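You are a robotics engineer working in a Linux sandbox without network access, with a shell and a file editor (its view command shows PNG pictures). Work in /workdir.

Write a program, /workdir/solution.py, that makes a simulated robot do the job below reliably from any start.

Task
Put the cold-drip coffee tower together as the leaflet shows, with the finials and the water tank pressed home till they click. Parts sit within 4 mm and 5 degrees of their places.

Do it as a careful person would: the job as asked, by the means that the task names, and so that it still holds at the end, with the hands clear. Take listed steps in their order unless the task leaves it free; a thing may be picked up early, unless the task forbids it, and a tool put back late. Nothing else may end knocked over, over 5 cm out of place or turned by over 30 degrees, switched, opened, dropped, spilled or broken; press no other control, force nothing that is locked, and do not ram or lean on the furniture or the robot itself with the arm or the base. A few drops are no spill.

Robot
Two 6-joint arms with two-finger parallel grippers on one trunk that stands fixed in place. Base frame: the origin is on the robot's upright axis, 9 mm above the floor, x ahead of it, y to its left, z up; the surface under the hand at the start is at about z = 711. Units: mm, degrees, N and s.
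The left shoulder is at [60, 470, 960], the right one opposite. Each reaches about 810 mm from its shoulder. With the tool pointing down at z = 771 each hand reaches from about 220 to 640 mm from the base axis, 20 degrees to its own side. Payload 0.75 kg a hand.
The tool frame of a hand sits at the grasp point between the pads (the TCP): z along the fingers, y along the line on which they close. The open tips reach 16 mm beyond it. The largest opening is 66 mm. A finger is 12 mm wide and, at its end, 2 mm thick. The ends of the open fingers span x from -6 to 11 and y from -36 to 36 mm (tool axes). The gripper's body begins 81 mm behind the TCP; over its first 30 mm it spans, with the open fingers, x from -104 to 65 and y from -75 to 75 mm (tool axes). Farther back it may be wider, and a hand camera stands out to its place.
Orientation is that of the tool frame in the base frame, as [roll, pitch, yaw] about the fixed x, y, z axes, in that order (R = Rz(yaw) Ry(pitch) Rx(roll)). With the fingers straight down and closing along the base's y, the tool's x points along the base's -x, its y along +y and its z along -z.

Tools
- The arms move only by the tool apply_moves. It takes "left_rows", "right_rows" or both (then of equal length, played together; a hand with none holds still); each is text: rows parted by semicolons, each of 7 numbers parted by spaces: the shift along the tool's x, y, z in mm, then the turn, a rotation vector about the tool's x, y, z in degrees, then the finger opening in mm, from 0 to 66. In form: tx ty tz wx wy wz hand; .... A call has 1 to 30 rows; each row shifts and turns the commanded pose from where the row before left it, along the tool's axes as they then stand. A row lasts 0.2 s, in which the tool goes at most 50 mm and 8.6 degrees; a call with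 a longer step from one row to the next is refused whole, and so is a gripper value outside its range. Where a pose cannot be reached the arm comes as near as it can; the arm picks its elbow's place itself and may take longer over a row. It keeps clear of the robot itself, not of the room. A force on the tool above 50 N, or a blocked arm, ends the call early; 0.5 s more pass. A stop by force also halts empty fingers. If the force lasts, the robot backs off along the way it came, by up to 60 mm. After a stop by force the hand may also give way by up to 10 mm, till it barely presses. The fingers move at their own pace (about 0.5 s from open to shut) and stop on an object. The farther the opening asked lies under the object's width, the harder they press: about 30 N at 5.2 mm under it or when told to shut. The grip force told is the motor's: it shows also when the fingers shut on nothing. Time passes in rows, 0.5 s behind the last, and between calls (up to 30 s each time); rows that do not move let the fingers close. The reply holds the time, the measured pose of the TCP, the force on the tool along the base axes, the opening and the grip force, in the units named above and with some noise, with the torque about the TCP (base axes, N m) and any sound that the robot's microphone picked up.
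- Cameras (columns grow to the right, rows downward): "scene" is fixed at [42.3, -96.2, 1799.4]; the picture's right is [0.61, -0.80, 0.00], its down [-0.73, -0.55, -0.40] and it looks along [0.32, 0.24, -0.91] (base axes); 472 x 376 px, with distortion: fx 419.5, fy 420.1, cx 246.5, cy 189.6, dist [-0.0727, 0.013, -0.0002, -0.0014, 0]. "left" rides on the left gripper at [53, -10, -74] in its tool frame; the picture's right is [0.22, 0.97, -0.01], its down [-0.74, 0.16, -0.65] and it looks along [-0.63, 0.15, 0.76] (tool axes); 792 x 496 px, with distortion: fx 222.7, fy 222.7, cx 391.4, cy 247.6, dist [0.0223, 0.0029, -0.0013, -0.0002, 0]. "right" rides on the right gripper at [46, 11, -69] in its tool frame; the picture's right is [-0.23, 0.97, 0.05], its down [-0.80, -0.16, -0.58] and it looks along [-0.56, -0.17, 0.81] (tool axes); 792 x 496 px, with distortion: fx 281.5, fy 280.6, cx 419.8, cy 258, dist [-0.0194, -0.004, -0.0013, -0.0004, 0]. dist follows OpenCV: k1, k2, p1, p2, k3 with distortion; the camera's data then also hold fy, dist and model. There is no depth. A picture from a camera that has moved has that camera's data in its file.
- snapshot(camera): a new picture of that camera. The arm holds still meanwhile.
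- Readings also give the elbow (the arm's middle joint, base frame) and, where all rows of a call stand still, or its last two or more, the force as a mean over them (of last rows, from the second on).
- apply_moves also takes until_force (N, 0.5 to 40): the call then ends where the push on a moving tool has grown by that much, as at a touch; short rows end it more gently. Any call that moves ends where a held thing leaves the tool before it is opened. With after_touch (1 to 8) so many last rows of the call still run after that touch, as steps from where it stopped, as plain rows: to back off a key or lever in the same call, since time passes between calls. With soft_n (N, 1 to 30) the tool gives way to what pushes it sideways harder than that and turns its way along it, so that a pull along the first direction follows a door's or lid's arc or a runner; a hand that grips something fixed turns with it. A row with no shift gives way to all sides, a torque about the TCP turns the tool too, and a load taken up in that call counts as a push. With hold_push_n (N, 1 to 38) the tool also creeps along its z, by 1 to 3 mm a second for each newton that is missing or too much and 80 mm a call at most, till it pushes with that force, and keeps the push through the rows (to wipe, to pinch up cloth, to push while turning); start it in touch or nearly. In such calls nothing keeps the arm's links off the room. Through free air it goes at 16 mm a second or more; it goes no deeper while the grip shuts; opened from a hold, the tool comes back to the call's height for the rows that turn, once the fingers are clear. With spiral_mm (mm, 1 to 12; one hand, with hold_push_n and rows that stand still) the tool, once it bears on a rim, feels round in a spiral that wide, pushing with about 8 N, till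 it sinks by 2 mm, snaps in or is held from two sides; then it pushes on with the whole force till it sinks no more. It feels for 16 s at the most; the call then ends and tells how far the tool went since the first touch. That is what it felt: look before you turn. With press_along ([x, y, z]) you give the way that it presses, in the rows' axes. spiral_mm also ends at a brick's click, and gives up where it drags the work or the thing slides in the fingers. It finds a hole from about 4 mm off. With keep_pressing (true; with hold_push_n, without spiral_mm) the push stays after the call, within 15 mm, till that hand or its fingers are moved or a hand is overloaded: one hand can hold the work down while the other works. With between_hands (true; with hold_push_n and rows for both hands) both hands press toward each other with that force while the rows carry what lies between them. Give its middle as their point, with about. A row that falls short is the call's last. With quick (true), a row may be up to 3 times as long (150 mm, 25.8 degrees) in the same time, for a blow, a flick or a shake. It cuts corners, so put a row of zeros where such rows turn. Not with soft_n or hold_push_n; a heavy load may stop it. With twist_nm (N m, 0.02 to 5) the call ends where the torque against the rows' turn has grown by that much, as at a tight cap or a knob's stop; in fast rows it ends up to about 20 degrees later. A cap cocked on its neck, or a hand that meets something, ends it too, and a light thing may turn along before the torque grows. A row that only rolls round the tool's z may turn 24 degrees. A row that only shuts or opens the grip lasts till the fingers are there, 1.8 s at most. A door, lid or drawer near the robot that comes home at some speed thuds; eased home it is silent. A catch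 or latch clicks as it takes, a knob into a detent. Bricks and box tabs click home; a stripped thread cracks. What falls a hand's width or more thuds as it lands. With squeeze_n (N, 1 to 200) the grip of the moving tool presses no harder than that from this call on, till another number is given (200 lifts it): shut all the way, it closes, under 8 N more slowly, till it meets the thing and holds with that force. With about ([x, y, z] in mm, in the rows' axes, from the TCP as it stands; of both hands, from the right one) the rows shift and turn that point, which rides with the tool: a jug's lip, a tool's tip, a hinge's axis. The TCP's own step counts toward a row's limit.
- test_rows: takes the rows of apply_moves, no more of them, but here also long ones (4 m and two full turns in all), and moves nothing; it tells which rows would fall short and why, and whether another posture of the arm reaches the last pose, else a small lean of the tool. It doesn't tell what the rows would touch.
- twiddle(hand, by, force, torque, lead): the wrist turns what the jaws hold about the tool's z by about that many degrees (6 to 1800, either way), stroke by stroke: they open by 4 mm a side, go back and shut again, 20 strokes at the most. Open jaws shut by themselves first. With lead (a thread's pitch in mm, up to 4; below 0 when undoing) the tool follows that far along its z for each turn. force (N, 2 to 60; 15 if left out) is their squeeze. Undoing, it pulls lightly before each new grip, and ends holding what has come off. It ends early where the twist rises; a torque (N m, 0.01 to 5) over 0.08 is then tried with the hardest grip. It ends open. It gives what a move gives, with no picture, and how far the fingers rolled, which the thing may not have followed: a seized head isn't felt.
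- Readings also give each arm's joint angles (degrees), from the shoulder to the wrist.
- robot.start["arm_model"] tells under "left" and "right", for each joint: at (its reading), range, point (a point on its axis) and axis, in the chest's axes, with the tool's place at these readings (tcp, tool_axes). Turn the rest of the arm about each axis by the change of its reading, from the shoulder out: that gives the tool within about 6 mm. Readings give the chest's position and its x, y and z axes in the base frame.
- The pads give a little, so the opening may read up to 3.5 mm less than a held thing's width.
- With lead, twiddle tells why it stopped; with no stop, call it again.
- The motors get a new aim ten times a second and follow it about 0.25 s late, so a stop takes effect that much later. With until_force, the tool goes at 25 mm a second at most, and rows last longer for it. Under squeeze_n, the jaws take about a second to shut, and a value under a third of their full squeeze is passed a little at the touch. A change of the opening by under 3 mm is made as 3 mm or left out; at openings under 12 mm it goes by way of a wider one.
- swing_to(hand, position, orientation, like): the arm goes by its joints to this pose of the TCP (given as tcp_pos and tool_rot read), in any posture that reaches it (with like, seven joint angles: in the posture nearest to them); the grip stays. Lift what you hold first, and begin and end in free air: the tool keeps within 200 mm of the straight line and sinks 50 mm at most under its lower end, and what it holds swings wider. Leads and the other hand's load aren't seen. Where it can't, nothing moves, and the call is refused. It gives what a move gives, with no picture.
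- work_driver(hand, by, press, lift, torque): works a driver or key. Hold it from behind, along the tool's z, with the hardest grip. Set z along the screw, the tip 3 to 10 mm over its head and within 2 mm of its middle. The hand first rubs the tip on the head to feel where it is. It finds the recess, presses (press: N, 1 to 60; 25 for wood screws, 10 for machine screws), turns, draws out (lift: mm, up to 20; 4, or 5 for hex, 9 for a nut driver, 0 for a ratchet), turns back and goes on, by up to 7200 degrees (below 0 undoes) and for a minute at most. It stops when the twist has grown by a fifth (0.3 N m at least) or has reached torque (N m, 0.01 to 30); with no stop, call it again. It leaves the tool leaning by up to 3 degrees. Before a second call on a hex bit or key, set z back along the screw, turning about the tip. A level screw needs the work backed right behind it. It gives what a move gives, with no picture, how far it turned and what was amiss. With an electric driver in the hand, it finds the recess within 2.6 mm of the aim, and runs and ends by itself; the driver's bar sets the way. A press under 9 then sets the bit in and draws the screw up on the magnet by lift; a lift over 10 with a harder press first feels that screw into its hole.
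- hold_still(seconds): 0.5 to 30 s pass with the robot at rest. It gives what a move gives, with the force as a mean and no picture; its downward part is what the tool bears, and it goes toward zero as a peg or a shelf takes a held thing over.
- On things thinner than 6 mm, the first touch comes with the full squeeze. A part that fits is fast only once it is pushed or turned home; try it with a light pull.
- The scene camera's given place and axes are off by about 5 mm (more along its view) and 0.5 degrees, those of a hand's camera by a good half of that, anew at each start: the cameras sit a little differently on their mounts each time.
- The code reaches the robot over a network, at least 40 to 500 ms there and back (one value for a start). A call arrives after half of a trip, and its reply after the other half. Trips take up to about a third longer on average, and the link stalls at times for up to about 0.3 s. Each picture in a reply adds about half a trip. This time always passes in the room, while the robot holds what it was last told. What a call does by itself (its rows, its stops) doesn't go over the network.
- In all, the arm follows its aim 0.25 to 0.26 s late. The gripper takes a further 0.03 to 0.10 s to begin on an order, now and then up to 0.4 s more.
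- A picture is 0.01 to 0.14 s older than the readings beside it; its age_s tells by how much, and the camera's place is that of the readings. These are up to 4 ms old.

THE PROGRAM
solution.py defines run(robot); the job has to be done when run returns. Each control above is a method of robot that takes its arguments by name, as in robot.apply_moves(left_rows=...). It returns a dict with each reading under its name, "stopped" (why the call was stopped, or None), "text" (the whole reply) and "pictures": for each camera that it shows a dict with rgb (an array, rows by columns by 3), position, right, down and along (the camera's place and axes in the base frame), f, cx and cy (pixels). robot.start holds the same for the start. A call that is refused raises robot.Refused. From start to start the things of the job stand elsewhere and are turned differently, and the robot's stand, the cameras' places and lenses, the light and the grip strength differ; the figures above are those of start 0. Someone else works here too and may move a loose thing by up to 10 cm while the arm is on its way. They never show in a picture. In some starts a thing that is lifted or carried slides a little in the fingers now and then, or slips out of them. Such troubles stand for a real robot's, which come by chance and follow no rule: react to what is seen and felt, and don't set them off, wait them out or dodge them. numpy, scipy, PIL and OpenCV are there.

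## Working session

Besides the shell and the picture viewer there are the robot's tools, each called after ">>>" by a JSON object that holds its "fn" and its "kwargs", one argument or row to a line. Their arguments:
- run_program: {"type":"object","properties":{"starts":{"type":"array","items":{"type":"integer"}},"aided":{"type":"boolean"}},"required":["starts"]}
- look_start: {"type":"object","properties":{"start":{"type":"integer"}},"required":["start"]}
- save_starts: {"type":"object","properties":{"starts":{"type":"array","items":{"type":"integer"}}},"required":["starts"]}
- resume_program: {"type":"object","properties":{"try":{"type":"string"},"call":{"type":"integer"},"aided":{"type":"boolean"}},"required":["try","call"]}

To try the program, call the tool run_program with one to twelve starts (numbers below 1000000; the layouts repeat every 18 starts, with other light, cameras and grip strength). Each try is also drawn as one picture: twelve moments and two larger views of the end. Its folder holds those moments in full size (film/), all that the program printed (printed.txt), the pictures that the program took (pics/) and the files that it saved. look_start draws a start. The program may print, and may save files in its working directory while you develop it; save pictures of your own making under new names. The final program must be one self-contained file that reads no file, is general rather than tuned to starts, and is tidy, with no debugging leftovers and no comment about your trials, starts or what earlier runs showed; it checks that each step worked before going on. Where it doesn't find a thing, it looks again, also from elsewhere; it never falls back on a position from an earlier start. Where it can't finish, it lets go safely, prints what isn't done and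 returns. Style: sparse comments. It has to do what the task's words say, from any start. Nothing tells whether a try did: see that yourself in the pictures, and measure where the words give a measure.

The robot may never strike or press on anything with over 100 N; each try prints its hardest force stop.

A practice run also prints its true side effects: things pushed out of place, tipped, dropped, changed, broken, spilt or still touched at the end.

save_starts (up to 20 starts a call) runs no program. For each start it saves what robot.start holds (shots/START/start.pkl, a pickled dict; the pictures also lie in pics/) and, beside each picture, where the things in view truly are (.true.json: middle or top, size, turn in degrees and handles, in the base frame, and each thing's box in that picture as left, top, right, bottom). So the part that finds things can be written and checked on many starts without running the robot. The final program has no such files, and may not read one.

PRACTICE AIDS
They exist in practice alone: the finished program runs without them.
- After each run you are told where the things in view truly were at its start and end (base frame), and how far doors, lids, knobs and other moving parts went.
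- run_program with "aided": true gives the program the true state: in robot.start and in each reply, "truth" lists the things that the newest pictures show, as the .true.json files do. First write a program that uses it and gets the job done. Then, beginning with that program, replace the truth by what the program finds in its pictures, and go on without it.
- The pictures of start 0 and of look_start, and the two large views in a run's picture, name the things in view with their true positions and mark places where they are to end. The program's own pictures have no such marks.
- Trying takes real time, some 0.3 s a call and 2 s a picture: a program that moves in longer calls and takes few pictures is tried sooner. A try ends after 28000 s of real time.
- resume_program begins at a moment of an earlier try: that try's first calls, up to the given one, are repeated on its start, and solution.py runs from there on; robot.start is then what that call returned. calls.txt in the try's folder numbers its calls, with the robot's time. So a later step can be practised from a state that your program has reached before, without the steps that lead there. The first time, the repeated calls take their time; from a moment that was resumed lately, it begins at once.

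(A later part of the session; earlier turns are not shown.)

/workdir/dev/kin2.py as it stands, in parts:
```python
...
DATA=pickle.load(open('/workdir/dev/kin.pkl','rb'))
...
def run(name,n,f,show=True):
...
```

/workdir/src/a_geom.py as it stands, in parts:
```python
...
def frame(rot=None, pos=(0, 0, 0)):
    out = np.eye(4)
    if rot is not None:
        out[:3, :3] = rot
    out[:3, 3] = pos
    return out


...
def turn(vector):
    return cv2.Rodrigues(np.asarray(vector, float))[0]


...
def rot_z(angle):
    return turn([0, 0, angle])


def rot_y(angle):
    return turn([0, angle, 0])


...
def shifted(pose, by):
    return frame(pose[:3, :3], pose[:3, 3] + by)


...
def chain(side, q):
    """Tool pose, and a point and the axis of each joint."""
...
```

View /workdir/start0/pics/000_scene.png

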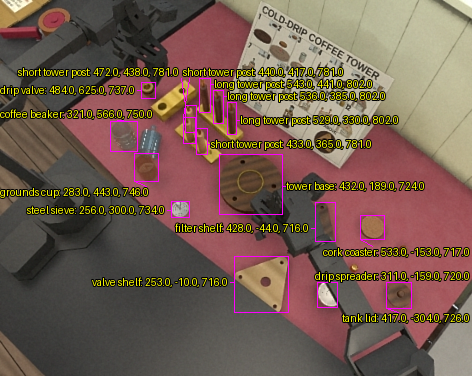

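```bash
cd /workdir && ls v runs runs/007_start14 && cat dev/ba0.py dev/ba1.py dev/kin.py dev/mont.py dev/plot.py && tail -50 solution.py
```

```text
runs:
002_start14
003_start14
004_start14
005_start14
005_start32
006_start14
006_start3
007_start0
007_start14
007_start16
007_start3
007_start7
007_start9

runs/007_start14:
calls.txt
film
film.png
log.pkl
pics
printed.txt
solution.py
things.json

v:
a.png
b.png
c.png
sc0.png
sc12.png
sc6.png
from lib import *
MIR=np.diag([1,-1,1.])
PL=block((-300,170),(-600,600),(780,833))
def load(s):
    V=pickle.load(open(f'/workdir/dev/views{s}.pkl','rb'));th=json.load(open(f'/workdir/runs/007_start{s}/things.json'));sc=SCALE[s%18]
    z0=np.mean([t['centre'][2]-SHAPES[NAME[t['name']]].height*sc/2 for t in th if 'post' not in t['name'] and not t['tilt']]);B=[]
    for t in th:
        n=NAME[t['name']]
        if t['tilt'] or (s==3 and n=='beaker'): continue
        T=frame(rot_z(t['yaw']*DEG),t['centre']);T[2,3]=z0+{'long post':8,'short post':10}.get(n,0)*sc
        if 'shelf' in n: T=T@frame(None,[0,-15.5*sc,0])
        B.append([n,T])
    return V,B,sc,z0
def samples(v,B,sc,hand,w,spacing=4):
    eye=v.pose[:3,3];out=[]
    for k,(n,T) in enumerate(B):
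        P,t,g=SHAPES[n].edges(unapply(T,eye)/sc);P=apply(T,P*sc);t=t@T[:3,:3].T
        uv=v.project(P);ok=v.inside(uv)&(unapply(v.pose,P)[:,2]>20)
        if n=='long post': ok&=P[:,2]>T[2,3]+15.9*sc
        L=np.cumsum(np.r_[0,np.minimum(norm(np.diff(uv,axis=0),axis=1),spacing)])//spacing
        ok&=np.r_[True,np.diff(L)>0]
        out.append((P[ok],t[ok],g[ok],np.full(ok.sum(),k)))
    P,t,g,b=[np.concatenate(x) for x in zip(*out)];hid=np.zeros(len(P),bool)
    d=unit(P-eye)
    for n,T in B:
        S=SHAPES[n]
        if S.clear: continue
        c=apply(T,UP*S.height*sc/2)-eye;m=(norm(np.cross(d,c),axis=1)<np.hypot(S.radius,S.height/2)*sc)&(d@c>0)&~hid
        if m.any(): hid[m]=S.hides(unapply(T,P[m])/sc,unapply(T,eye)/sc)
    hid|=PL.hides(P,eye,4)
    if hand is not None:
        for sg in(1,-1):
            f=lambda p:unapply(hand,p)*[1,sg,1]-[0,w/2,0]
            for C in FINGER: hid|=C.hides(f(P),f(eye),3)
    return P[~hid],t[~hid],g[~hid],b[~hid]
def assoc(off,st,pred,sig):
    w=np.minimum(st,10)**.7*np.exp(-.5*((off-pred[:,None])/sig)**2);k=w.argmax(1);i=np.arange(len(k));r=off[i,k]-pred;s=st[i,k]
    return r,(s*s/(s*s+16))/(1+(r/sig*1.5)**2)**2
def fit(v,d,B,sc):
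    M=inverse(v.stated)@d['T'] if 'T' in d else None;hand=lambda:None if M is None else v.pose@M
    P,t,g,b=samples(v,B,sc,hand(),d.get('w'),6);best=(-9,)
    if len(P)<20: return None
    uv=v.project(P);n=v.normals(P,t);P0=v.pose
    Ju=[]
    for e in np.eye(3): v.pose=P0@frame(turn(e*DEG));Ju.append(v.project(P)-uv)
    G=np.array(list(itertools.product(np.arange(-6,6.1,.6),np.arange(-6,6.1,.6),np.arange(-6,6.1,1))))
    S=v.support(uv+np.einsum('gk,knd->gnd',G,np.array(Ju)),n,2.5).mean(1)
    for trial in range(4):
        k=S.argmax();v.pose=P0@frame(turn(G[k]*DEG));S[norm(G-G[k],axis=1)<2]=-1
        for sig in (6,4,2.5,1.5,1):
            P,t,g,b=samples(v,B,sc,hand(),d.get('w'));n=v.normals(P,t);off,st=v.crossings(v.project(P),n,int(2*sig+2));gs=v.sensitivity(P,n);J=-np.c_[gs,np.cross(P-v.pose[:3,3],gs)];x=np.zeros(6)
            for it in range(5):
                r,w=assoc(off,st,J@x,sig);H=J.T@(J*w[:,None])+np.diag([.05]*3+[500]*3);x+=np.linalg.solve(H,J.T@(w*r))
            v.pose=nudged(v.pose,x)
        if w.sum()>best[0]: best=(w.sum(),v.pose,w.mean(),H)
        if w.mean()>.42: break
    v.pose=best[1];return best
if __name__=='__main__':
  for s in map(int,sys.argv[1:]):
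    V,B,sc,z0=load(s);R=[];t0=time.time()
    for d in V:
        v=View(d['h'],d['pic']);R.append(fit(v,d,B,sc))
    pickle.dump(R,open(f'/workdir/dev/fit{s}.pkl','wb'));print(s,time.time()-t0,np.array([r[2] if r else 0 for r in R]))
from ba0 import *
import os
def getset(s):
    V,B,sc,z0=load(s)
    if os.path.exists(f'/workdir/dev/ba{s}.pkl'): poses,B,sc,_=pickle.load(open(f'/workdir/dev/ba{s}.pkl','rb'))
    else: poses=[r[1] if r and r[2]>.2 else None for r in pickle.load(open(f'/workdir/dev/fit{s}.pkl','rb'))]
    for d,p in zip(V,poses):
        d['v']=v=View(d['h'],d['pic']);d['ok']=p is not None
        if d['ok']: v.pose=p
    return V,B,sc,z0
handof=lambda d:d['v'].pose@inverse(d['v'].stated)@d['T'] if 'T' in d else None
def ba(s,sigs=(1.5,1,.8)):
    V,B,sc,z0=getset(s);_,B0,sc0,_=load(s);nb=len(B)*6+1;N=nb+6*len(V)
    for sig in sigs:
        M=[]
        for i,d in enumerate(V):
            if not d['ok']: continue
            v=d['v'];P,t,g,b=samples(v,B,sc,handof(d),d.get('w'));n=v.normals(P,t);off,st=v.crossings(v.project(P),n,4);gs=v.sensitivity(P,n);v.cache={}
            J=np.zeros((len(P),nb+6));O=np.array([T[:3,3] for _,T in B])[b]
            J[np.arange(len(P))[:,None],b[:,None]*6+np.arange(6)]=np.c_[gs,np.cross(P-O,gs)];J[:,nb-1]=((P-O)*gs).sum(1)/sc;J[:,nb:]=-np.c_[gs,np.cross(P-v.pose[:3,3],gs)]
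            M.append((np.r_[:nb,nb+6*i:nb+6*i+6],J,off,st,i,np.array([.3 if SHAPES[n].clear else 1 for n,_ in B])[b]))
        pr=np.r_[np.concatenate([[100,100,1000]+[3e4 if 'post' in n else 1e8]*2+[1e4] for n,T in B]),1e7,np.tile([.01]*3+[10]*3,len(V))];x0=np.r_[np.concatenate([gap(a[1],b[1]) for a,b in zip(B0,B)]),sc-sc0,np.zeros(6*len(V))];x=np.zeros(N);info={}
        for it in range(5):
            H=np.diag(pr);g=-pr*(x+x0)
            for ix,J,off,st,i,ww in M:
                r,w=assoc(off,st,J@x[ix],sig);w=w*ww;h=J.T@(J*w[:,None]);H[np.ix_(ix,ix)]+=h;g[ix]+=J.T@(w*r);info[i]=(h[-6:,-6:],w.sum()/ww.sum())
            x+=np.linalg.solve(H,g)
        for k,b in enumerate(B): b[1]=nudged(b[1],x[6*k:6*k+6])
        sc+=x[nb-1]
        for i,d in enumerate(V): d['v'].pose=nudged(d['v'].pose,x[nb+6*i:nb+6*i+6])
    print(s,sc-sc0,np.mean([a[1] for a in info.values()]),np.array([gap(a[1],b[1]) for a,b in zip(B0,B)]).std(0)/[1,1,1,DEG,DEG,DEG])
    pickle.dump(([d['v'].pose if d['ok'] else None for d in V],B,sc,info),open(f'/workdir/dev/ba{s}.pkl','wb'))
if __name__=='__main__':
    for s in map(int,sys.argv[1:]): ba(s)
from lib import *
DATA={}
for s in(14,16,9,3,0,7):
    V=pickle.load(open(f'views{s}.pkl','rb'));poses,B,sc,info=pickle.load(open(f'ba{s}.pkl','rb'))
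    for i,d in enumerate(V):
        if i in info and 'T' in d and info[i][1]>.3:
            DATA.setdefault((s,d['h']),[]).append(dict(i=i,q=joints(d['h'],d['T']),T=d['T'],C=camera_pose(d['pic']),true=poses[i],H=info[i][0],qc=joints(d['h'],d['cmd']),hist=d['hist'],tag=d['tag']))
pickle.dump(DATA,open('kin.pkl','wb'))
import sys,cv2,numpy as np,glob
def mont(ims,cols,out,scale=1,labels=None):
    ims=[cv2.resize(i,None,fx=scale,fy=scale,interpolation=cv2.INTER_AREA if scale<1 else cv2.INTER_CUBIC) for i in ims]
    H=max(i.shape[0] for i in ims);W=max(i.shape[1] for i in ims);rows=-(-len(ims)//cols)
    o=np.zeros((H*rows,W*cols,3),'u1')
    for k,i in enumerate(ims):
        o[k//cols*H:k//cols*H+i.shape[0],k%cols*W:k%cols*W+i.shape[1]]=i
        if labels: cv2.putText(o,str(labels[k]),(k%cols*W+3,k//cols*H+14),0,.45,(0,255,255),1)
    cv2.imwrite(out,o)
if __name__=='__main__':
    out,cols,scale=sys.argv[1],int(sys.argv[2]),float(sys.argv[3])
    fs=sys.argv[4:]
    mont([cv2.imread(f)[::-1,::-1] if ('left' in f or 'right' in f) else cv2.imread(f) for f in fs],cols,out,scale,[f.split('/')[-1][:-4] for f in fs])
import cv2,numpy as np
COL=[(200,0,0),(0,0,220),(0,150,0),(0,140,255),(180,0,180),(0,0,0),(150,150,0),(120,120,120)]
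def plot(series,title='',W=480,H=320,lines=True):
    im=np.full((H,W,3),255,'u1');X=np.concatenate([np.asarray(s[0],float) for s in series]);Y=np.concatenate([np.asarray(s[1],float) for s in series])
    x0,x1,y0,y1=np.nanmin(X),np.nanmax(X),np.nanmin(Y),np.nanmax(Y)
    f=lambda x,y:(int(40+(x-x0)/(x1-x0+1e-9)*(W-50)),int(H-20-(y-y0)/(y1-y0+1e-9)*(H-40)))
    if y0<0<y1: cv2.line(im,f(x0,0),f(x1,0),(200,200,200))
    if x0<0<x1: cv2.line(im,f(0,y0),f(0,y1),(200,200,200))
    for k,s in enumerate(series):
        P=[f(a,b) for a,b in zip(*s) if np.isfinite(a+b)]
        for p in P: cv2.circle(im,p,2,COL[k%8],-1)
        if lines and P: cv2.polylines(im,[np.array(P)],False,COL[k%8])
    for t,p in [('%.3g'%y1,(0,22)),('%.3g'%y0,(0,H-20)),('%.3g'%x0,(40,H-4)),('%.3g'%x1,(W-45,H-4)),(title,(80,12))]: cv2.putText(im,t,p,0,.4,(0,0,0))
    return im
    P=CL@T[:3,:3].T+T[:3,3]
    if P[:,2].min()<tz+m or np.any((P[:,0]<170+m)&(P[:,2]<835+m)): return False
    b=[t for t in th if t['name']=='tower base'][0]['centre']
    if np.any((abs(P[:,1]-b[1])<300)&(P[:,0]>575-m+(P[:,2]-tz)*.65)&(P[:,2]<tz+290)): return False
    for t in th:
        if np.any((np.hypot(*(P[:,:2]-t['centre'][:2]).T)<max(t['size'][:2])/2+m)&(P[:,2]<t['foot_top_z'][1]+m)): return False
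    return True
def run(robot):
    x=X(robot);th=[]
    import io,contextlib,json
    def see(r):
        for t in r.get('truth',[]):
            if not any(u['name']==t['name'] and np.linalg.norm(np.subtract(u['centre'],t['centre']))<8 for u in th): th.append(t)
    def path(h,A,B):
        rv=Ro.from_matrix(A[:3,:3].T@B[:3,:3]).as_rotvec()
        return all(ok(h,mk(A[:3,:3]@Ro.from_rotvec(rv*f).as_matrix(),A[:3,3]*(1-f)+B[:3,3]*f),th,tz,28) for f in np.linspace(0,1,15))
    see(robot.start);tz=min(t['foot_top_z'][0] for t in th)
    rng=np.random.default_rng(1);t0=time.time();tp=0;n=0
    try:
      with contextlib.redirect_stdout(io.StringIO()):
        home={h:mk(down(0,10),[380,SH[h][1],1040]) for h in SH}
        for h in SH: swing(x,h,home[h]);see(x.snap(h))
        see(x.snap('scene'))
        for h in SH:
            i=0
            while i<len(th):
                t=th[i];i+=1;c=np.array(t['centre'])
                base=t['name']=='tower base'
                if not base and (c[1]>0)!=(h=='left'): continue
                for k in range(10 if base else 1 if 'post' in t['name'] else 3):
                    for it in range(400):
                        az=np.degrees(np.arctan2(*(c-SH[h])[1::-1]))+rng.uniform(-35,35)
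                        R=down(az,rng.uniform(0,30) if k%2==0 and it<200 else rng.uniform(25,70),rng.uniform(-1,1)*(20 if k%2 else 70))
                        Rc=R@x.mount[h][:3,:3];d=Rc@[rng.uniform(-.3,.3),rng.uniform(-.5,-.15),1];d/=np.linalg.norm(d)
                        T=mk(Rc,c-d*((150+k*12 if base else 100)+it*.5))@np.linalg.inv(x.mount[h])
                        if not ok(h,T,th,tz): continue
                        A=x.cmd[h];A2=A.copy();A2[2,3]=max(A[2,3],960);T2=T.copy();T2[2,3]=max(T[2,3],960)
                        W=[T] if path(h,A,T) else [A2,T2,T] if path(h,A,A2) and path(h,A2,T2) and path(h,T2,T) else None
                        if W: break
                    else: continue
                    for w in W: x.go(h,w,g=[66,66,40,20,0][rng.integers(5)] if base else 66)
                    x.keep('still',robot.hold_still(seconds=.5))
                    a=time.time();r=x.snap(h,t['name']);r['target']=c;see(r);tp+=time.time()-a;n+=1
            A=x.cmd[h].copy();A[2,3]=max(A[2,3],960);x.go(h,A);swing(x,h,home[h])
        swing(x,'right',mk(down(70,50),[300,-120,1100]))
        for g,az,tilt,roll in [(66,-60,0,-30),(66,-60,0,-120),(66,-60,0,60),(20,-60,0,-60),(20,-90,80,0),(20,-40,70,0),(20,-40,70,90)]:
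            swing(x,'left',mk(down(az,tilt,roll),[380,80,1000 if tilt<10 else 1050]));x.go('left',x.cmd['left'],g);x.keep('still',robot.hold_still(seconds=.5));x.snap('right','hand')
      print(time.time()-t0,tp,n)
    finally:
        x.save();json.dump(th,open('things.json','w'))
```

```bash
cd /workdir && ls runs/007_start14/pics | grep png | tr '\n' ' '; python3 dev/mont.py v/a.png 2 1 $(ls runs/007_start14/pics/*left.png | sed -n '2p;5p;14p;20p')
```

```text
000_left.png 000_right.png 000_scene.png 002_left.png 004_right.png 005_scene.png 011_left.png 015_left.png 018_left.png 022_left.png 025_left.png 029_left.png 032_left.png 036_left.png 042_left.png 046_left.png 050_left.png 056_left.png 062_left.png 068_left.png 074_left.png 080_left.png 084_left.png 088_left.png 094_left.png 100_left.png 106_left.png 109_left.png 115_left.png 121_left.png 127_left.png 133_left.png 139_left.png 145_left.png 151_right.png 154_right.png 157_right.png 161_right.png 164_right.png 167_right.png 171_right.png 174_right.png 177_right.png 181_right.png 187_right.png 192_right.png 198_right.png 201_right.png 204_right.png 208_right.png 211_right.png 216_right.png 222_right.png 225_right.png 229_right.png 232_right.png 237_right.png 241_right.png 246_right.png 254_right.png 258_right.png 262_right.png 267_right.png 271_right.png 275_right.png 280_right.png 
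```

View /workdir/v/a.png

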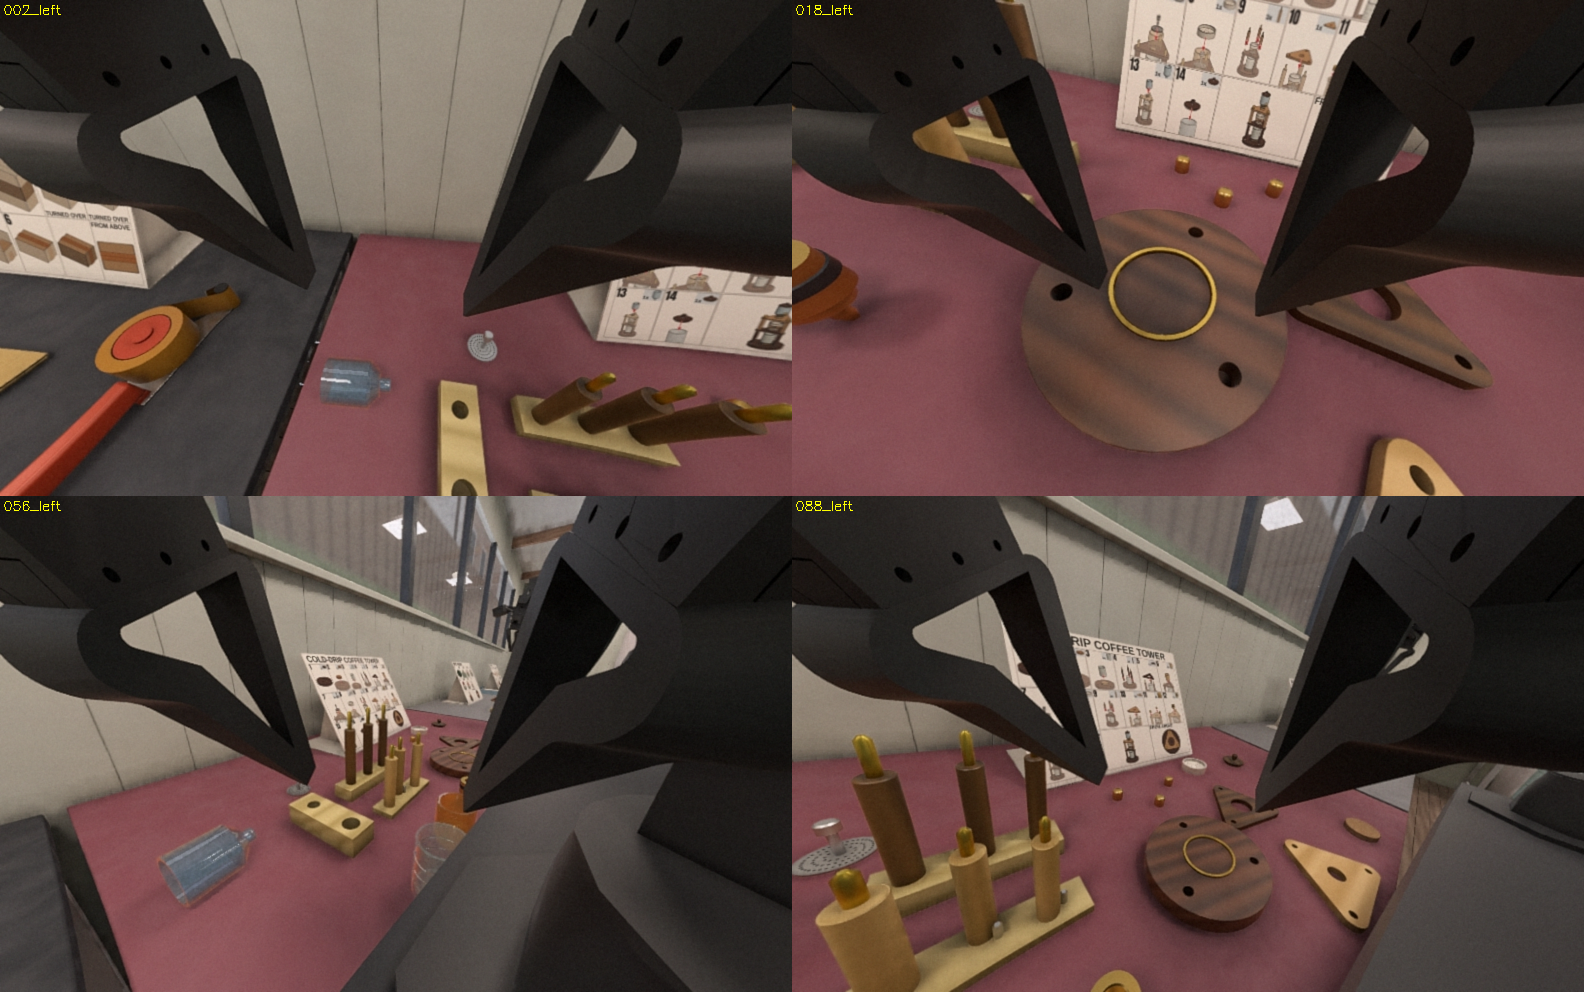

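```bash
cd /workdir/dev && export OMP_NUM_THREADS=1 OPENBLAS_NUM_THREADS=1 && cat > kin3.py <<'E'
from kin2 import *
def chain2(side,q,x):
    # x: 6 rotations of base.., generic small errors
    T=frame(turn(np.r_[x[0:2],0]*DEG*.2),SHOULDER[side]+x[2:5]*.5)@frame(rot_z(q[0]))@frame(turn([x[5]*DEG*.2,0,0]))@frame(rot_y(q[1]+ELBOW_BEND))@frame(turn([x[6]*DEG*.2,0,x[7]*DEG*.2]),[0,0,UPPER_ARM+x[8]*.5])@frame(rot_y(q[2]-ELBOW_BEND)@rot_z(q[3]))@frame(None,[0,0,FOREARM+x[9]*.5])@frame(rot_y(q[4])@rot_z(q[5]))@frame(None,[0,0,HAND_LENGTH])
    return T
q0=np.radians([0,20,90,0,60,0])
def m(i):
    z=np.zeros(10);z[i]=1;return z
which=sys.argv[1]
if which=='a':
    X=run('off+gain',12,lambda h,d,x:chain(h,d['q']+(x[:6]+x[6:]*(d['q']-q0))*DEG)[0],True);print(X.mean(0),X.std(0),sep='\n')
    X=run('off+sin',18,lambda h,d,x:chain(h,d['q']+(x[:6]+x[6:12]*np.sin(d['q'])+x[12:]*np.cos(d['q']))*DEG)[0],False);print(X.mean(0),X.std(0),sep='\n')
else:
    X=run('off+base',16,lambda h,d,x:chain2(h,d['q']+x[:6]*DEG,x[6:]*m(slice(0,5))),True);print(X.mean(0),X.std(0),sep='\n')
    X=run('off+geo',16,lambda h,d,x:chain2(h,d['q']+x[:6]*DEG,x[6:]),False);print(X.mean(0),X.std(0),sep='\n')
    print(np.median([np.sqrt(np.diag(np.linalg.inv(d['H'])))/[1,1,1,DEG,DEG,DEG] for L in DATA.values() for d in L],0))
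E
(python3 kin3.py a > /tmp/a.txt &  python3 kin3.py b > /tmp/b.txt; wait); cat /tmp/a.txt /tmp/b.txt
```

```text
14 r 34 [ 0.67  0.73  0.92 -0.12 -0.35 -0.    0.2   0.54 -0.62 -0.64  0.79  1.95 -0.15 -0.01  0.13  0.02  0.16 -0.02] [0.9  1.04 0.75 0.28 0.25 0.12]
14 l 29 [-3.3   0.27  4.06  0.46 -0.03 -0.    0.49 -0.4   0.03 -0.87  0.26 -3.01  0.36 -0.12 -0.14 -0.19  0.05  0.06] [0.85 0.53 0.87 0.21 0.36 0.15]
16 r 34 [-0.64  1.62 -6.76 -0.    0.11 -0.02  1.25  1.34 -1.38 -3.91  1.77  2.77 -0.39 -0.37  0.01  0.09 -0.08 -0.11] [0.71 1.27 0.73 0.17 0.21 0.17]
16 l 27 [ 3.42  2.71 -1.21 -0.09  0.36 -0.05 -1.16  0.49 -0.57  3.11  0.61 -3.27 -0.27 -0.44  0.04 -0.04  0.15 -0.07] [0.9  0.88 0.59 0.29 0.22 0.13]
9 r 37 [-1.99  0.54 -3.36 -0.15  0.34 -0.01  0.55  0.78 -0.82 -1.83  1.11  2.19 -0.35 -0.19  0.1   0.31  0.05  0.07] [0.89 0.97 0.74 0.27 0.26 0.22]
9 l 29 [ 2.32  1.93 -0.39  0.12  0.23 -0.02 -0.13  0.54 -0.7   0.85  1.38  1.73 -0.27 -0.76 -0.16 -0.13 -0.16 -0.12] [0.8  0.95 0.52 0.22 0.26 0.15]
3 r 28 [-6.01 -4.74  4.74  0.19 -0.24  0.04 -0.14 -0.97  0.77  1.28 -1.31  1.9   0.36  0.48  0.15 -0.12  0.04  0.04] [0.56 1.15 1.16 0.41 0.18 0.13]
3 l 31 [ 2.49 -1.29 -3.93 -0.27 -0.09  0.01 -1.03  0.13 -0.09  2.38 -0.45 -0.72 -0.04  0.49  0.31 -0.01  0.42 -0.  ] [0.5  0.65 0.73 0.16 0.18 0.1 ]
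0 r 31 [-3.47 -1.09  0.1  -0.27  0.22  0.02 -1.18  0.75 -1.47  2.58  2.97  4.79 -0.06 -0.11  0.13  0.05 -0.06 -0.06] [1.39 2.38 2.35 0.3  0.51 0.31]
0 l 30 [-1.22  2.3   0.83  0.03 -0.12 -0.02  0.84  0.1  -0.12 -2.24  0.39  3.4  -0.21 -0.4  -0.11  0.13 -0.15 -0.02] [1.29 0.83 0.69 0.16 0.18 0.11]
7 r 34 [ 1.7  -1.75 -1.48  0.16  0.05  0.04  0.03 -0.22  0.31 -0.19 -0.65  1.91  0.17  0.17  0.02 -0.02  0.03 -0.05] [1.02 0.74 1.09 0.34 0.18 0.14]
7 l 30 [ 4.35  0.01  0.22  0.25 -0.11 -0.01  1.62 -0.63  0.28 -3.75  0.24  2.59  0.41  0.04 -0.1  -0.17  0.02  0.11] [0.56 0.56 0.89 0.2  0.26 0.14]
off+gain [0.88 0.92 0.83 0.24 0.24 0.15]
[-0.14  0.1  -0.52  0.03  0.03 -0.    0.11  0.2  -0.36 -0.27  0.59  1.35 -0.04 -0.1   0.03 -0.01  0.04 -0.01]
[3.03 2.   3.08 0.21 0.22 0.02 0.87 0.64 0.65 2.28 1.1  2.35 0.28 0.35 0.13 0.14 0.15 0.07]
off+sin [0.75 0.88 0.87 0.24 0.24 0.14]
[-0.17  0.08 -0.55  0.03  0.04 -0.   -0.04  0.21 -0.41 -0.26  0.64  1.36  0.01 -0.1   0.04  0.01 -0.02 -0.01  0.14  0.04 -0.07 -0.01 -0.07  0.01]
[3.08 1.98 3.19 0.21 0.22 0.02 1.03 0.73 0.55 2.29 1.47 2.31 0.42 0.43 0.24 0.18 0.64 0.08 0.37 0.33 0.17 0.24 0.5  0.08]
14 r 34 [ 1.14  1.08  2.66 -0.12 -0.41 -0.    0.2   0.32 -0.11 -0.6   0.62  2.01  0.05 -0.49  4.62  0.53  2.96  0.    0.    0.    0.    0.  ] [0.72 0.82 0.8  0.2  0.21 0.09]
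14 l 29 [-3.38  0.17  2.8   0.23  0.02  0.    0.25 -0.41 -0.36 -0.68  0.3  -2.95 -0.37  3.27 -1.47  1.32 -1.52  0.    0.    0.    0.    0.  ] [0.59 0.46 0.36 0.06 0.11 0.09]
16 r 34 [ 0.14  1.7  -5.31 -0.1  -0.06 -0.01  1.17  0.23 -0.14 -3.76  1.64  3.   -1.71 -0.86  9.87  5.61 -0.41  0.    0.    0.    0.    0.  ] [0.51 0.63 0.41 0.11 0.12 0.09]
16 l 27 [ 4.06  2.9  -0.53 -0.19  0.15 -0.05 -0.82 -0.59  0.21  3.16  0.49 -3.11  1.43  3.21  5.26 -7.24  2.17  0.    0.    0.    0.    0.  ] [0.66 0.51 0.37 0.08 0.13 0.09]
9 r 37 [-1.62  0.48 -1.42 -0.14  0.24 -0.01  0.56  0.35  0.05 -1.74  0.98  2.42  0.47 -1.56  7.68  1.13  0.5   0.    0.    0.    0.    0.  ] [0.75 0.71 0.5  0.16 0.24 0.14]
9 l 29 [ 2.65  1.7  -0.06 -0.09  0.17 -0.03 -0.3  -0.61  0.17  0.97  1.44  1.42  0.14  2.6  11.98 -1.19 -1.48  0.    0.    0.    0.    0.  ] [0.57 0.53 0.46 0.07 0.18 0.1 ]
3 r 28 [ -6.32  -4.64   1.73   0.09  -0.1    0.04  -0.39   0.44  -0.78   1.1   -1.07   1.43   1.83   1.11 -13.72  -3.95  -0.67   0.     0.     0.     0.     0.  ] [0.77 0.39 0.71 0.18 0.13 0.15]
3 l 31 [ 2.58 -0.66 -3.83 -0.11 -0.07  0.   -0.64  0.5  -0.27  2.32 -0.61 -0.38  0.1  -0.91 -6.75 -3.12  1.54  0.    0.    0.    0.    0.  ] [0.32 0.31 0.43 0.06 0.13 0.07]
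0 r 31 [-3.19 -0.19  2.59  0.05  0.24  0.01 -0.75  0.02 -0.64  2.48  2.81  5.14  1.49  2.21 13.68 -5.8   0.61  0.    0.    0.    0.    0.  ] [0.9  0.59 0.85 0.23 0.17 0.14]
0 l 30 [-1.39  1.22  0.72 -0.18 -0.02 -0.    0.61  0.03 -0.04 -2.21  0.63  3.18 -1.32 -0.5   4.58  5.24 -2.72  0.    0.    0.    0.    0.  ] [0.64 0.34 0.44 0.13 0.14 0.08]
7 r 34 [ 1.32 -2.05 -1.89  0.11  0.09  0.04  0.06  0.1  -0.03 -0.18 -0.65  1.84 -0.03 -0.29 -4.24 -0.59 -0.26  0.    0.    0.    0.    0.  ] [1.03 0.92 1.16 0.26 0.18 0.14]
7 l 30 [ 3.93 -0.69 -0.6  -0.01 -0.02 -0.    1.23  0.   -0.43 -3.66  0.28  2.5  -1.74  0.81 -3.12  6.25 -1.64  0.    0.    0.    0.    0.  ] [0.39 0.6  0.83 0.15 0.19 0.04]
off+base [0.61 0.53 0.59 0.12 0.15 0.09]
[-0.01  0.08 -0.26 -0.04  0.02 -0.    0.1   0.03 -0.2  -0.23  0.57  1.37  0.03  0.72  2.36 -0.15 -0.08  0.    0.    0.    0.    0.  ]
[3.09 1.91 2.47 0.13 0.17 0.02 0.67 0.36 0.3  2.22 1.03 2.33 1.14 1.66 7.93 4.23 1.62 0.   0.   0.   0.   0.  ]
off+geo [0.6  0.48 0.6  0.12 0.14 0.1 ]
[-0.    0.1  -0.24 -0.03  0.02 -0.    0.06  0.01 -0.18 -0.22  0.57  1.38  0.15  0.76  2.36 -0.28  0.3  -0.23  0.01  0.29  0.09  0.61]
[3.08 1.92 2.52 0.13 0.17 0.02 0.7  0.41 0.3  2.21 1.03 2.32 1.09 1.84 7.96 4.25 2.1  0.28 0.24 0.42 0.69 0.66]
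[0.25 0.21 0.26 0.06 0.09 0.05]
```

```bash
cd /workdir/dev && export OMP_NUM_THREADS=1 OPENBLAS_NUM_THREADS=1 && cat > kin4.py <<'E'
from kin2 import *
def ch(h,q,b): return shifted(chain(h,q)[0],b*2)
which=sys.argv[1]
if which=='a':
    X=run('off+t',9,lambda h,d,x:ch(h,d['q']+x[:6]*DEG,x[6:9]),False);print(X.mean(0),X.std(0),sep='\n')
    X=run('off+t+g',13,lambda h,d,x:ch(h,d['q']+(x[:6]+np.r_[0,x[9:13],0]*d['g'])*DEG,x[6:9]),True);print(X.mean(0),X.std(0),sep='\n')
else:
    X=run('off+t+g+b',19,lambda h,d,x:ch(h,d['q']+(x[:6]+np.r_[0,x[9:13],0]*d['g']+x[13:]*d['b'])*DEG,x[6:9]),False);print(X.mean(0),X.std(0),sep='\n')
    X=run('off+t+g+sg',19,lambda h,d,x:ch(h,d['q']+(x[:6]+np.r_[0,x[9:13],0]*d['g']+x[13:]*np.tanh(d['g']/.05)*[0,0,0,1,1,1])*DEG,x[6:9]),False);print(X.mean(0),X.std(0),sep='\n')
E
(python3 kin4.py a > /tmp/a.txt &  python3 kin4.py b > /tmp/b.txt; wait); cat /tmp/a.txt /tmp/b.txt
```

```text
off+t [0.76 0.6  0.77 0.22 0.26 0.11]
[-0.01  0.14 -0.21  0.02  0.03 -0.    0.09  0.02 -0.18 -0.25  0.57  1.36  0.51  0.05 -0.18]
[3.04 1.99 2.42 0.16 0.2  0.02 0.69 0.27 0.26 2.28 1.03 2.37 2.03 0.79 0.68]
14 r 34 [ 1.15  1.16  2.91 -0.09 -0.46 -0.    0.21  0.32 -0.08 -0.59  0.6   2.    1.3   0.08  1.01 -0.01 -0.01  0.25  0.12] [0.57 0.82 0.78 0.22 0.23 0.09]
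14 l 29 [-3.65  0.06  3.78  0.4   0.01  0.    0.08  0.14 -1.14 -0.91  0.22 -3.06 -0.41  1.11 -0.09 -0.04  0.24  0.68  0.05] [0.95 0.47 1.09 0.21 0.34 0.12]
16 r 34 [ 0.01  1.84 -4.24  0.07 -0.11 -0.01  1.24  0.73 -0.27 -3.85  1.52  3.05  2.73  0.77  0.99 -0.02 -0.    0.26  0.57] [0.98 0.75 0.95 0.2  0.28 0.12]
16 l 27 [ 3.81  2.98  1.23 -0.09  0.15 -0.05 -0.87  0.74 -0.23  3.12  0.27 -3.19  0.65 -1.22  1.88 -0.07  0.1   1.06  0.29] [0.63 0.52 0.61 0.25 0.14 0.1 ]
9 r 37 [-1.43  0.61 -1.37 -0.08  0.19 -0.01  0.58  0.02  0.22 -1.78  1.01  2.44  2.41  0.35  0.29  0.01 -0.04  0.02  0.19] [0.88 0.76 0.6  0.27 0.27 0.16]
9 l 29 [ 2.66  1.79  0.62  0.05  0.16 -0.03 -0.3   0.5  -0.23  0.85  1.34  1.45  2.32 -0.04  0.45 -0.08  0.08  0.2  -0.11] [0.5  0.63 0.56 0.23 0.2  0.09]
3 r 28 [-6.15 -4.78  0.7  -0.03 -0.1   0.04 -0.42  0.25 -0.71  1.19 -0.98  1.45 -3.88 -0.39 -1.27 -0.02  0.   -0.33 -0.63] [1.02 0.37 0.94 0.26 0.34 0.23]
3 l 31 [ 2.63 -0.67 -4.22 -0.17 -0.07 -0.   -0.62  0.23 -0.14  2.36 -0.57 -0.36 -1.54 -0.86  0.15  0.02 -0.04 -0.12 -0.08] [0.42 0.29 0.54 0.08 0.16 0.05]
0 r 31 [-3.06 -0.42  1.01 -0.06  0.38  0.01 -0.74 -0.17 -0.41  2.67  3.05  5.18  3.   -1.04 -1.56  0.   -0.09 -0.64 -0.73] [1.36 0.72 0.89 0.2  0.38 0.23]
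0 l 30 [-1.2   1.48 -0.21 -0.02 -0.04 -0.01  0.64 -0.27 -0.02 -2.22  0.7   3.16  1.25  0.89 -1.25  0.    0.01 -0.46 -0.29] [0.89 0.47 0.57 0.15 0.19 0.08]
7 r 34 [ 1.32 -1.99 -2.5   0.15  0.16  0.04  0.07 -0.08  0.1  -0.2  -0.61  1.85 -0.91 -0.16 -0.54  0.01 -0.05 -0.47  0.06] [0.93 0.95 1.29 0.34 0.15 0.14]
7 l 30 [ 3.91 -0.58 -0.51  0.16  0.01 -0.    1.22 -0.24 -0.24 -3.77  0.27  2.51 -0.85  1.34 -0.48 -0.   -0.04  0.27  0.3 ] [0.68 0.65 0.72 0.22 0.3  0.06]
off+t+g [0.77 0.62 0.74 0.2  0.22 0.1 ]
[ 0.    0.12 -0.24  0.02  0.02 -0.    0.09  0.18 -0.26 -0.26  0.57  1.37  0.51  0.07 -0.04 -0.02  0.01  0.06 -0.02]
[3.04 1.98 2.41 0.15 0.2  0.02 0.69 0.33 0.35 2.28 1.05 2.36 1.99 0.81 1.   0.03 0.08 0.48 0.36]
off+t+g+b [0.73 0.59 0.7  0.2  0.21 0.1 ]
[-0.03  0.14 -0.17  0.02  0.01 -0.    0.08  0.17 -0.28 -0.26  0.59  1.37  0.53  0.07 -0.03 -0.01  0.02  0.16  0.01 -0.   -0.01 -0.02  0.   -0.02  0.01]
[3.07 1.99 2.4  0.15 0.19 0.02 0.69 0.34 0.41 2.28 1.05 2.35 1.96 0.82 1.   0.03 0.09 0.52 0.34 0.02 0.02 0.04 0.02 0.06 0.04]
off+t+g+sg [0.76 0.6  0.73 0.2  0.22 0.1 ]
[ 0.02  0.11 -0.18  0.03  0.03 -0.    0.09  0.18 -0.26 -0.26  0.58  1.38  0.5   0.06 -0.01 -0.01  0.01  0.18  0.11  0.   -0.   -0.   -0.02 -0.03  0.  ]
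[3.06 2.   2.37 0.15 0.2  0.02 0.68 0.34 0.34 2.28 1.05 2.36 1.96 0.82 1.05 0.03 0.09 0.6  0.58 0.   0.   0.   0.06 0.07 0.2 ]
```

```bash
cd /workdir/dev && export OMP_NUM_THREADS=1 OPENBLAS_NUM_THREADS=1 && cat > kin4.py <<'E'
from kin2 import *
def ch(h,q,b):
    T=chain(h,q)[0];R=turn(np.r_[b[3:5],0]*.2*DEG);return frame(R@T[:3,:3],SHOULDER[h]+R@(T[:3,3]-SHOULDER[h])+b[:3]*2)
which=sys.argv[1]
if which=='a':
    X=run('off+t',11,lambda h,d,x:ch(h,d['q']+x[:6]*DEG,x[6:11]),True);print(X.mean(0),X.std(0),sep='\n')
    X=run('off+t+g',15,lambda h,d,x:ch(h,d['q']+(x[:6]+np.r_[0,x[11:15],0]*d['g'])*DEG,x[6:11]),True);print(X.mean(0),X.std(0),sep='\n')
else:
    X=run('off+t+g+b',21,lambda h,d,x:ch(h,d['q']+(x[:6]+np.r_[0,x[11:15],0]*d['g']+x[15:]*d['b'])*DEG,x[6:11]),False);print(X.mean(0),X.std(0),sep='\n')
    for k in [(7,'right'),(3,'left')]:
      for d in DATA[k]: print(d['tag'][:14].ljust(14),d['q']/DEG,d['e'],np.sqrt(np.diag(np.linalg.inv(d['H'])))[:3])
E
(python3 kin4.py a > /tmp/a.txt &  python3 kin4.py b > /tmp/b.txt; wait); cat /tmp/a.txt; head -40 /tmp/b.txt
```

```text
14 r 34 [ 1.15  1.09  2.69 -0.12 -0.42 -0.    0.2   0.31 -0.11 -0.59  0.62  2.01  1.17  0.13  0.77  0.03 -0.47] [0.74 0.82 0.8  0.19 0.21 0.09]
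14 l 29 [-3.39  0.17  2.78  0.23  0.02  0.    0.25 -0.4  -0.36 -0.68  0.3  -2.95 -0.37  0.34 -0.4  -0.37  3.27] [0.58 0.46 0.36 0.06 0.11 0.09]
16 r 34 [ 0.17  1.7  -5.32 -0.1  -0.06 -0.01  1.17  0.21 -0.13 -3.75  1.64  3.    2.5   1.43 -0.1  -1.75 -0.82] [0.5  0.64 0.41 0.11 0.12 0.09]
16 l 27 [ 4.07  2.9  -0.51 -0.19  0.15 -0.05 -0.82 -0.6   0.22  3.16  0.49 -3.11  1.33 -1.84  0.56  1.46  3.25] [0.65 0.49 0.37 0.08 0.13 0.09]
9 r 37 [-1.61  0.48 -1.4  -0.14  0.24 -0.01  0.56  0.33  0.06 -1.74  0.98  2.43  1.95  0.29  0.14  0.44 -1.52] [0.76 0.72 0.51 0.15 0.24 0.14]
9 l 29 [ 2.66  1.7  -0.1  -0.09  0.17 -0.03 -0.3  -0.63  0.18  0.97  1.44  1.41  3.03 -0.31 -0.4   0.17  2.63] [0.58 0.51 0.47 0.07 0.18 0.1 ]
3 r 28 [-6.33 -4.64  1.69  0.09 -0.09  0.04 -0.4   0.47 -0.8   1.1  -1.06  1.43 -3.5  -1.02 -0.19  1.9   1.03] [0.78 0.42 0.72 0.18 0.12 0.15]
3 l 31 [ 2.58 -0.66 -3.81 -0.11 -0.07  0.   -0.64  0.5  -0.27  2.32 -0.61 -0.38 -1.71 -0.78  0.4   0.1  -0.9 ] [0.33 0.31 0.44 0.06 0.13 0.07]
0 r 31 [-3.17 -0.18  2.65  0.05  0.24  0.01 -0.74  0.02 -0.63  2.48  2.8   5.15  3.47 -1.48  0.19  1.52  2.21] [0.89 0.55 0.85 0.23 0.16 0.14]
0 l 30 [-1.39  1.21  0.66 -0.18 -0.02 -0.    0.61  0.02 -0.04 -2.21  0.64  3.18  1.16  1.32 -0.72 -1.32 -0.49] [0.61 0.34 0.44 0.13 0.14 0.08]
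7 r 34 [ 1.31 -2.05 -1.88  0.11  0.09  0.04  0.06  0.1  -0.03 -0.18 -0.65  1.84 -1.08 -0.15 -0.07 -0.02 -0.31] [1.03 0.93 1.16 0.26 0.17 0.14]
7 l 30 [ 3.92 -0.7  -0.61 -0.01 -0.01 -0.    1.23  0.01 -0.44 -3.66  0.28  2.5  -0.8   1.58 -0.43 -1.77  0.79] [0.38 0.58 0.83 0.14 0.18 0.04]
off+t [0.62 0.51 0.58 0.12 0.15 0.09]
[-0.    0.09 -0.26 -0.04  0.02 -0.    0.1   0.03 -0.2  -0.23  0.57  1.38  0.6  -0.04 -0.02  0.03  0.72]
[3.1  1.91 2.47 0.13 0.17 0.02 0.67 0.37 0.3  2.22 1.03 2.33 2.01 1.07 0.43 1.17 1.65]
14 r 34 [ 1.12  1.11  2.75 -0.11 -0.43 -0.    0.2   0.43 -0.12 -0.58  0.62  2.    1.14  0.07  0.89  0.12 -0.55 -0.01 -0.01  0.2   0.07] [0.7  0.82 0.77 0.18 0.2  0.08]
14 l 29 [-3.38  0.2   2.73  0.22  0.02  0.    0.26 -0.36 -0.28 -0.67  0.31 -2.94 -0.46  0.33 -0.42 -0.36  3.33 -0.   -0.04 -0.08  0.01] [0.6  0.42 0.41 0.07 0.1  0.09]
16 r 34 [ 0.11  1.66 -5.18 -0.09 -0.08 -0.01  1.18  0.53 -0.17 -3.74  1.61  2.99  2.38  1.28  0.23 -1.52 -1.06 -0.02 -0.02  0.15  0.15] [0.43 0.52 0.35 0.13 0.1  0.09]
16 l 27 [ 4.09  2.92 -0.37 -0.19  0.13 -0.05 -0.82 -0.39  0.15  3.15  0.47 -3.12  1.25 -1.76  0.76  1.37  3.1  -0.02  0.01  0.02  0.1 ] [0.6  0.5  0.39 0.09 0.11 0.1 ]
9 r 37 [-1.58  0.47 -1.82 -0.15  0.27 -0.01  0.57  0.58  0.06 -1.74  1.02  2.44  1.81  0.19  0.04  0.57 -1.95 -0.01 -0.05 -0.13  0.02] [0.77 0.56 0.52 0.13 0.22 0.15]
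9 l 29 [ 2.68  1.7  -0.12 -0.08  0.16 -0.03 -0.29 -0.42  0.1   0.96  1.44  1.43  2.92 -0.25 -0.25  0.19  2.46 -0.02  0.01 -0.07 -0.09] [0.66 0.5  0.42 0.1  0.19 0.1 ]
3 r 28 [-6.29 -4.64  1.75  0.08 -0.11  0.04 -0.4   0.72 -0.91  1.11 -1.06  1.43 -3.61 -1.14  0.02  2.09  0.75 -0.01  0.01  0.13 -0.09] [0.73 0.35 0.71 0.19 0.12 0.14]
3 l 31 [ 2.57 -0.66 -3.62 -0.11 -0.08  0.   -0.64  0.63 -0.29  2.31 -0.63 -0.37 -1.77 -0.73  0.58 -0.02 -1.08 -0.01  0.    0.17  0.05] [0.28 0.29 0.43 0.06 0.13 0.07]
0 r 31 [-3.15 -0.22  2.53  0.08  0.24  0.01 -0.72 -0.31 -0.33  2.48  2.87  5.2   3.67 -1.37 -0.25  1.38  2.35  0.02 -0.08  0.29  0.22] [0.82 0.35 1.2  0.2  0.24 0.19]
0 l 30 [-1.37  1.21  0.37 -0.18  0.02 -0.    0.59 -0.17  0.04 -2.19  0.69  3.15  1.22  1.31 -1.01 -1.32 -0.32  0.02 -0.03 -0.2  -0.19] [0.65 0.36 0.46 0.09 0.15 0.08]
7 r 34 [ 1.3  -2.03 -2.7   0.12  0.17  0.04  0.06 -0.12  0.13 -0.19 -0.6   1.87 -0.96 -0.08 -0.72 -0.26 -0.14  0.01 -0.06 -0.52 -0.02] [0.9  0.88 1.12 0.34 0.13 0.14]
7 l 30 [ 3.86 -0.72 -0.74 -0.03  0.    0.    1.2  -0.19 -0.23 -3.64  0.29  2.48 -0.66  1.57 -0.74 -1.95  0.75  0.02 -0.06  0.1   0.28] [0.38 0.64 0.83 0.15 0.16 0.04]
off+t+g [0.6  0.49 0.59 0.13 0.14 0.09]
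[-0.    0.08 -0.37 -0.04  0.03 -0.    0.1   0.08 -0.15 -0.23  0.59  1.38  0.58 -0.05 -0.07  0.02  0.64 -0.   -0.03  0.    0.04]
[3.08 1.91 2.49 0.13 0.18 0.02 0.67 0.44 0.28 2.21 1.04 2.33 2.02 1.03 0.58 1.18 1.71 0.02 0.03 0.21 0.13]
off+t+g+b [0.61 0.48 0.59 0.13 0.15 0.09]
[-0.    0.09 -0.31 -0.04  0.02 -0.    0.1   0.07 -0.15 -0.23  0.59  1.38  0.59 -0.05 -0.06  0.04  0.64  0.   -0.03  0.05  0.07 -0.    0.    0.    0.01 -0.    0.01]
[3.08 1.91 2.48 0.13 0.18 0.02 0.67 0.44 0.29 2.21 1.04 2.33 2.02 1.03 0.61 1.21 1.72 0.02 0.03 0.2  0.11 0.01 0.01 0.03 0.02 0.05 0.03]
start          [50.72 10.49 77.91 -0.01 92.25 50.71] [ 1.6   2.63 -0.35 -0.33  0.13  0.05] [0.71 0.61 0.3 ]
snap           [  0.2  -12.19 109.3    0.    74.69  -0.  ] [ 1.82  3.99  4.16 -0.65  0.41 -0.07] [2.07 1.63 1.69]
tower base     [ 44.25  54.21  57.56  19.85  51.07 -74.65] [-0.53 -0.36  0.19 -0.03 -0.   -0.25] [0.19 0.16 0.19]
tower base     [ 58.85  48.58  75.86 -35.65  31.24  41.62] [ 0.07 -0.   -0.32 -0.02  0.02  0.01] [0.13 0.23 0.18]
tower base     [ 53.99  52.54  56.57   0.94  55.24 -21.1 ] [-1.22  0.75 -0.7   0.05 -0.37 -0.3 ] [0.21 0.16 0.22]
tower base     [53.65 43.07 79.52 -7.51 27.23  7.07] [ 0.03 -0.11 -0.27  0.08 -0.04  0.02] [0.14 0.17 0.22]
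tower base     [49.19 47.05 61.5   1.16 53.34 48.64] [-1.47 -0.41 -0.69  0.1  -0.52  0.03] [0.25 0.17 0.18]
tower base     [ 56.67  38.36  88.64 -36.1   34.    56.24] [ 0.18  0.04 -0.21  0.02  0.09  0.01] [0.1  0.18 0.14]
tower base     [ 49.75  57.73  34.33  -5.64  72.79 -45.25] [ 0.1   0.58  0.99 -0.12 -0.06 -0.02] [0.5  0.32 0.27]
tower base     [ 45.62  32.13 101.04   3.32  16.08 -23.42] [ 0.61  0.23  0.96 -0.17  0.11  0.09] [0.33 0.31 0.48]
tower base     [ 44.65  32.13  87.74   5.15  38.36 -10.96] [-1.32  0.51  2.48 -0.47  0.05 -0.34] [0.39 0.27 0.31]
tower base     [ 63.74  37.16  76.74 -27.51  45.57  68.17] [-0.4  -0.21 -0.18  0.13 -0.1   0.07] [0.15 0.21 0.15]
cork coaster   [  6.23  27.91 109.58   0.73  40.15 -28.7 ] [ 0.04  0.91  2.17 -0.67  0.28  0.09] [0.19 0.27 0.3 ]
cork coaster   [  -9.49   24.56  127.62   71.74   22.77 -105.03] [ 0.24  0.13  1.58 -0.27  0.32 -0.01] [0.27 0.25 0.4 ]
cork coaster   [  6.57  27.25 110.56   8.43  34.83 -26.21] [ 0.49  0.62  1.35 -0.35  0.21 -0.08] [0.17 0.22 0.23]
filter shelf   [ 46.82  18.14 126.36   3.21  34.3  -15.03] [ 0.51 -0.36  0.09  0.15  0.11  0.03] [0.14 0.12 0.13]
filter shelf   [ 72.17 -13.66 145.73 -34.19  29.4   75.45] [-0.25  0.62 -0.63 -0.15 -0.11  0.01] [0.3  0.35 0.36]
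filter shelf   [ 52.37  20.   120.08   0.25  38.18  25.66] [ 0.4  -0.72  0.63  0.25  0.11  0.03] [0.12 0.12 0.12]
valve shelf    [ 29.29  31.91 105.44  26.57  27.92 -62.75] [ 0.19 -0.32 -0.23  0.2   0.15 -0.01] [0.13 0.1  0.16]
valve shelf    [ 25.07  31.95 111.21  46.18  22.33 -78.7 ] [ 0.3  -0.01  0.08  0.12  0.18 -0.06] [0.11 0.11 0.19]
valve shelf    [ 38.62  32.33 104.93 -17.6   22.18  35.69] [ 0.06  0.61 -0.02 -0.05  0.06 -0.16] [0.18 0.14 0.17]
steel sieve    [ 17.69  41.43  78.49   4.96  46.2  -69.12] [ 0.74 -0.18 -0.68  0.2   0.26  0.02] [0.57 0.13 0.21]
steel sieve    [ 13.21  38.31  95.65  47.    18.84 -55.04] [ 1.74  1.55  0.76 -0.18  0.91 -0.84] [ 919.91 4487.29    0.64]
steel sieve    [14.88 43.26 74.99 -5.18 49.22 57.59] [ 1.41  0.76 -0.55 -0.38  0.58 -0.17] [0.85 0.45 0.26]
drip spreader  [ 12.94  11.52 138.1   -2.72  27.79 -18.04] [-0.66  0.93 -0.79 -0.06 -0.34 -0.1 ] [0.15 0.19 0.22]
drip spreader  [ 46.65  -4.79 149.13 -46.08  35.08  89.18] [ 0.09  1.71  0.06 -0.27 -0.07 -0.28] [0.3  0.52 0.4 ]
drip spreader  [ 20.39   7.7  149.56 -65.58  15.89 118.27] [-0.43 -0.22 -1.02 -0.22  0.05  1.01] [0.2  0.43 0.4 ]
hand           [ 47.3  -14.14 112.05  28.08  39.03 -37.52] [-0.99  1.76  2.3  -0.3  -0.02 -0.11] [1.38 1.22 1.7 ]
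hand           [ 47.3  -14.14 112.05  28.08  39.03 -37.52] [-1.22  1.27  2.   -0.25 -0.07 -0.08] [1.36 1.24 1.72]
hand           [ 47.3  -14.14 112.05  28.08  39.03 -37.52] [-1.39  1.39  2.07 -0.26 -0.08 -0.1 ] [1.41 1.24 1.73]
hand           [ 47.3  -14.14 112.05  28.08  39.03 -37.52] [-1.34  1.48  2.09 -0.28 -0.08 -0.1 ] [1.38 1.22 1.71]
hand           [ 47.3  -14.14 112.05  28.08  39.03 -37.52] [-1.09  1.35  1.88 -0.25 -0.06 -0.08] [1.4  1.23 1.71]
hand           [ 47.3  -14.14 112.05  28.08  39.03 -37.52] [-1.03  1.71  2.38 -0.31 -0.02 -0.1 ] [1.44 1.23 1.75]
hand           [ 47.31 -14.15 112.07  28.06  39.03 -37.5 ] [-0.76  1.71  2.22 -0.29  0.   -0.09] [1.39 1.21 1.73]
start          [-28.63  12.48  93.25  -0.03  75.16 -28.62] [-0.27  0.05  0.09  0.03 -0.06  0.03] [0.45 0.29 0.28]
snap           [ -0.31 -12.14 109.03   0.05  74.61  -0.32] [-0.78 -1.57  1.85  0.25  0.01  0.15] [0.75 0.84 0.88]
tower base     [-59.03  37.46  90.99   1.41  23.58 -52.21] [ 0.57 -0.27  0.36  0.03  0.17 -0.05] [0.2  0.1  0.16]
```

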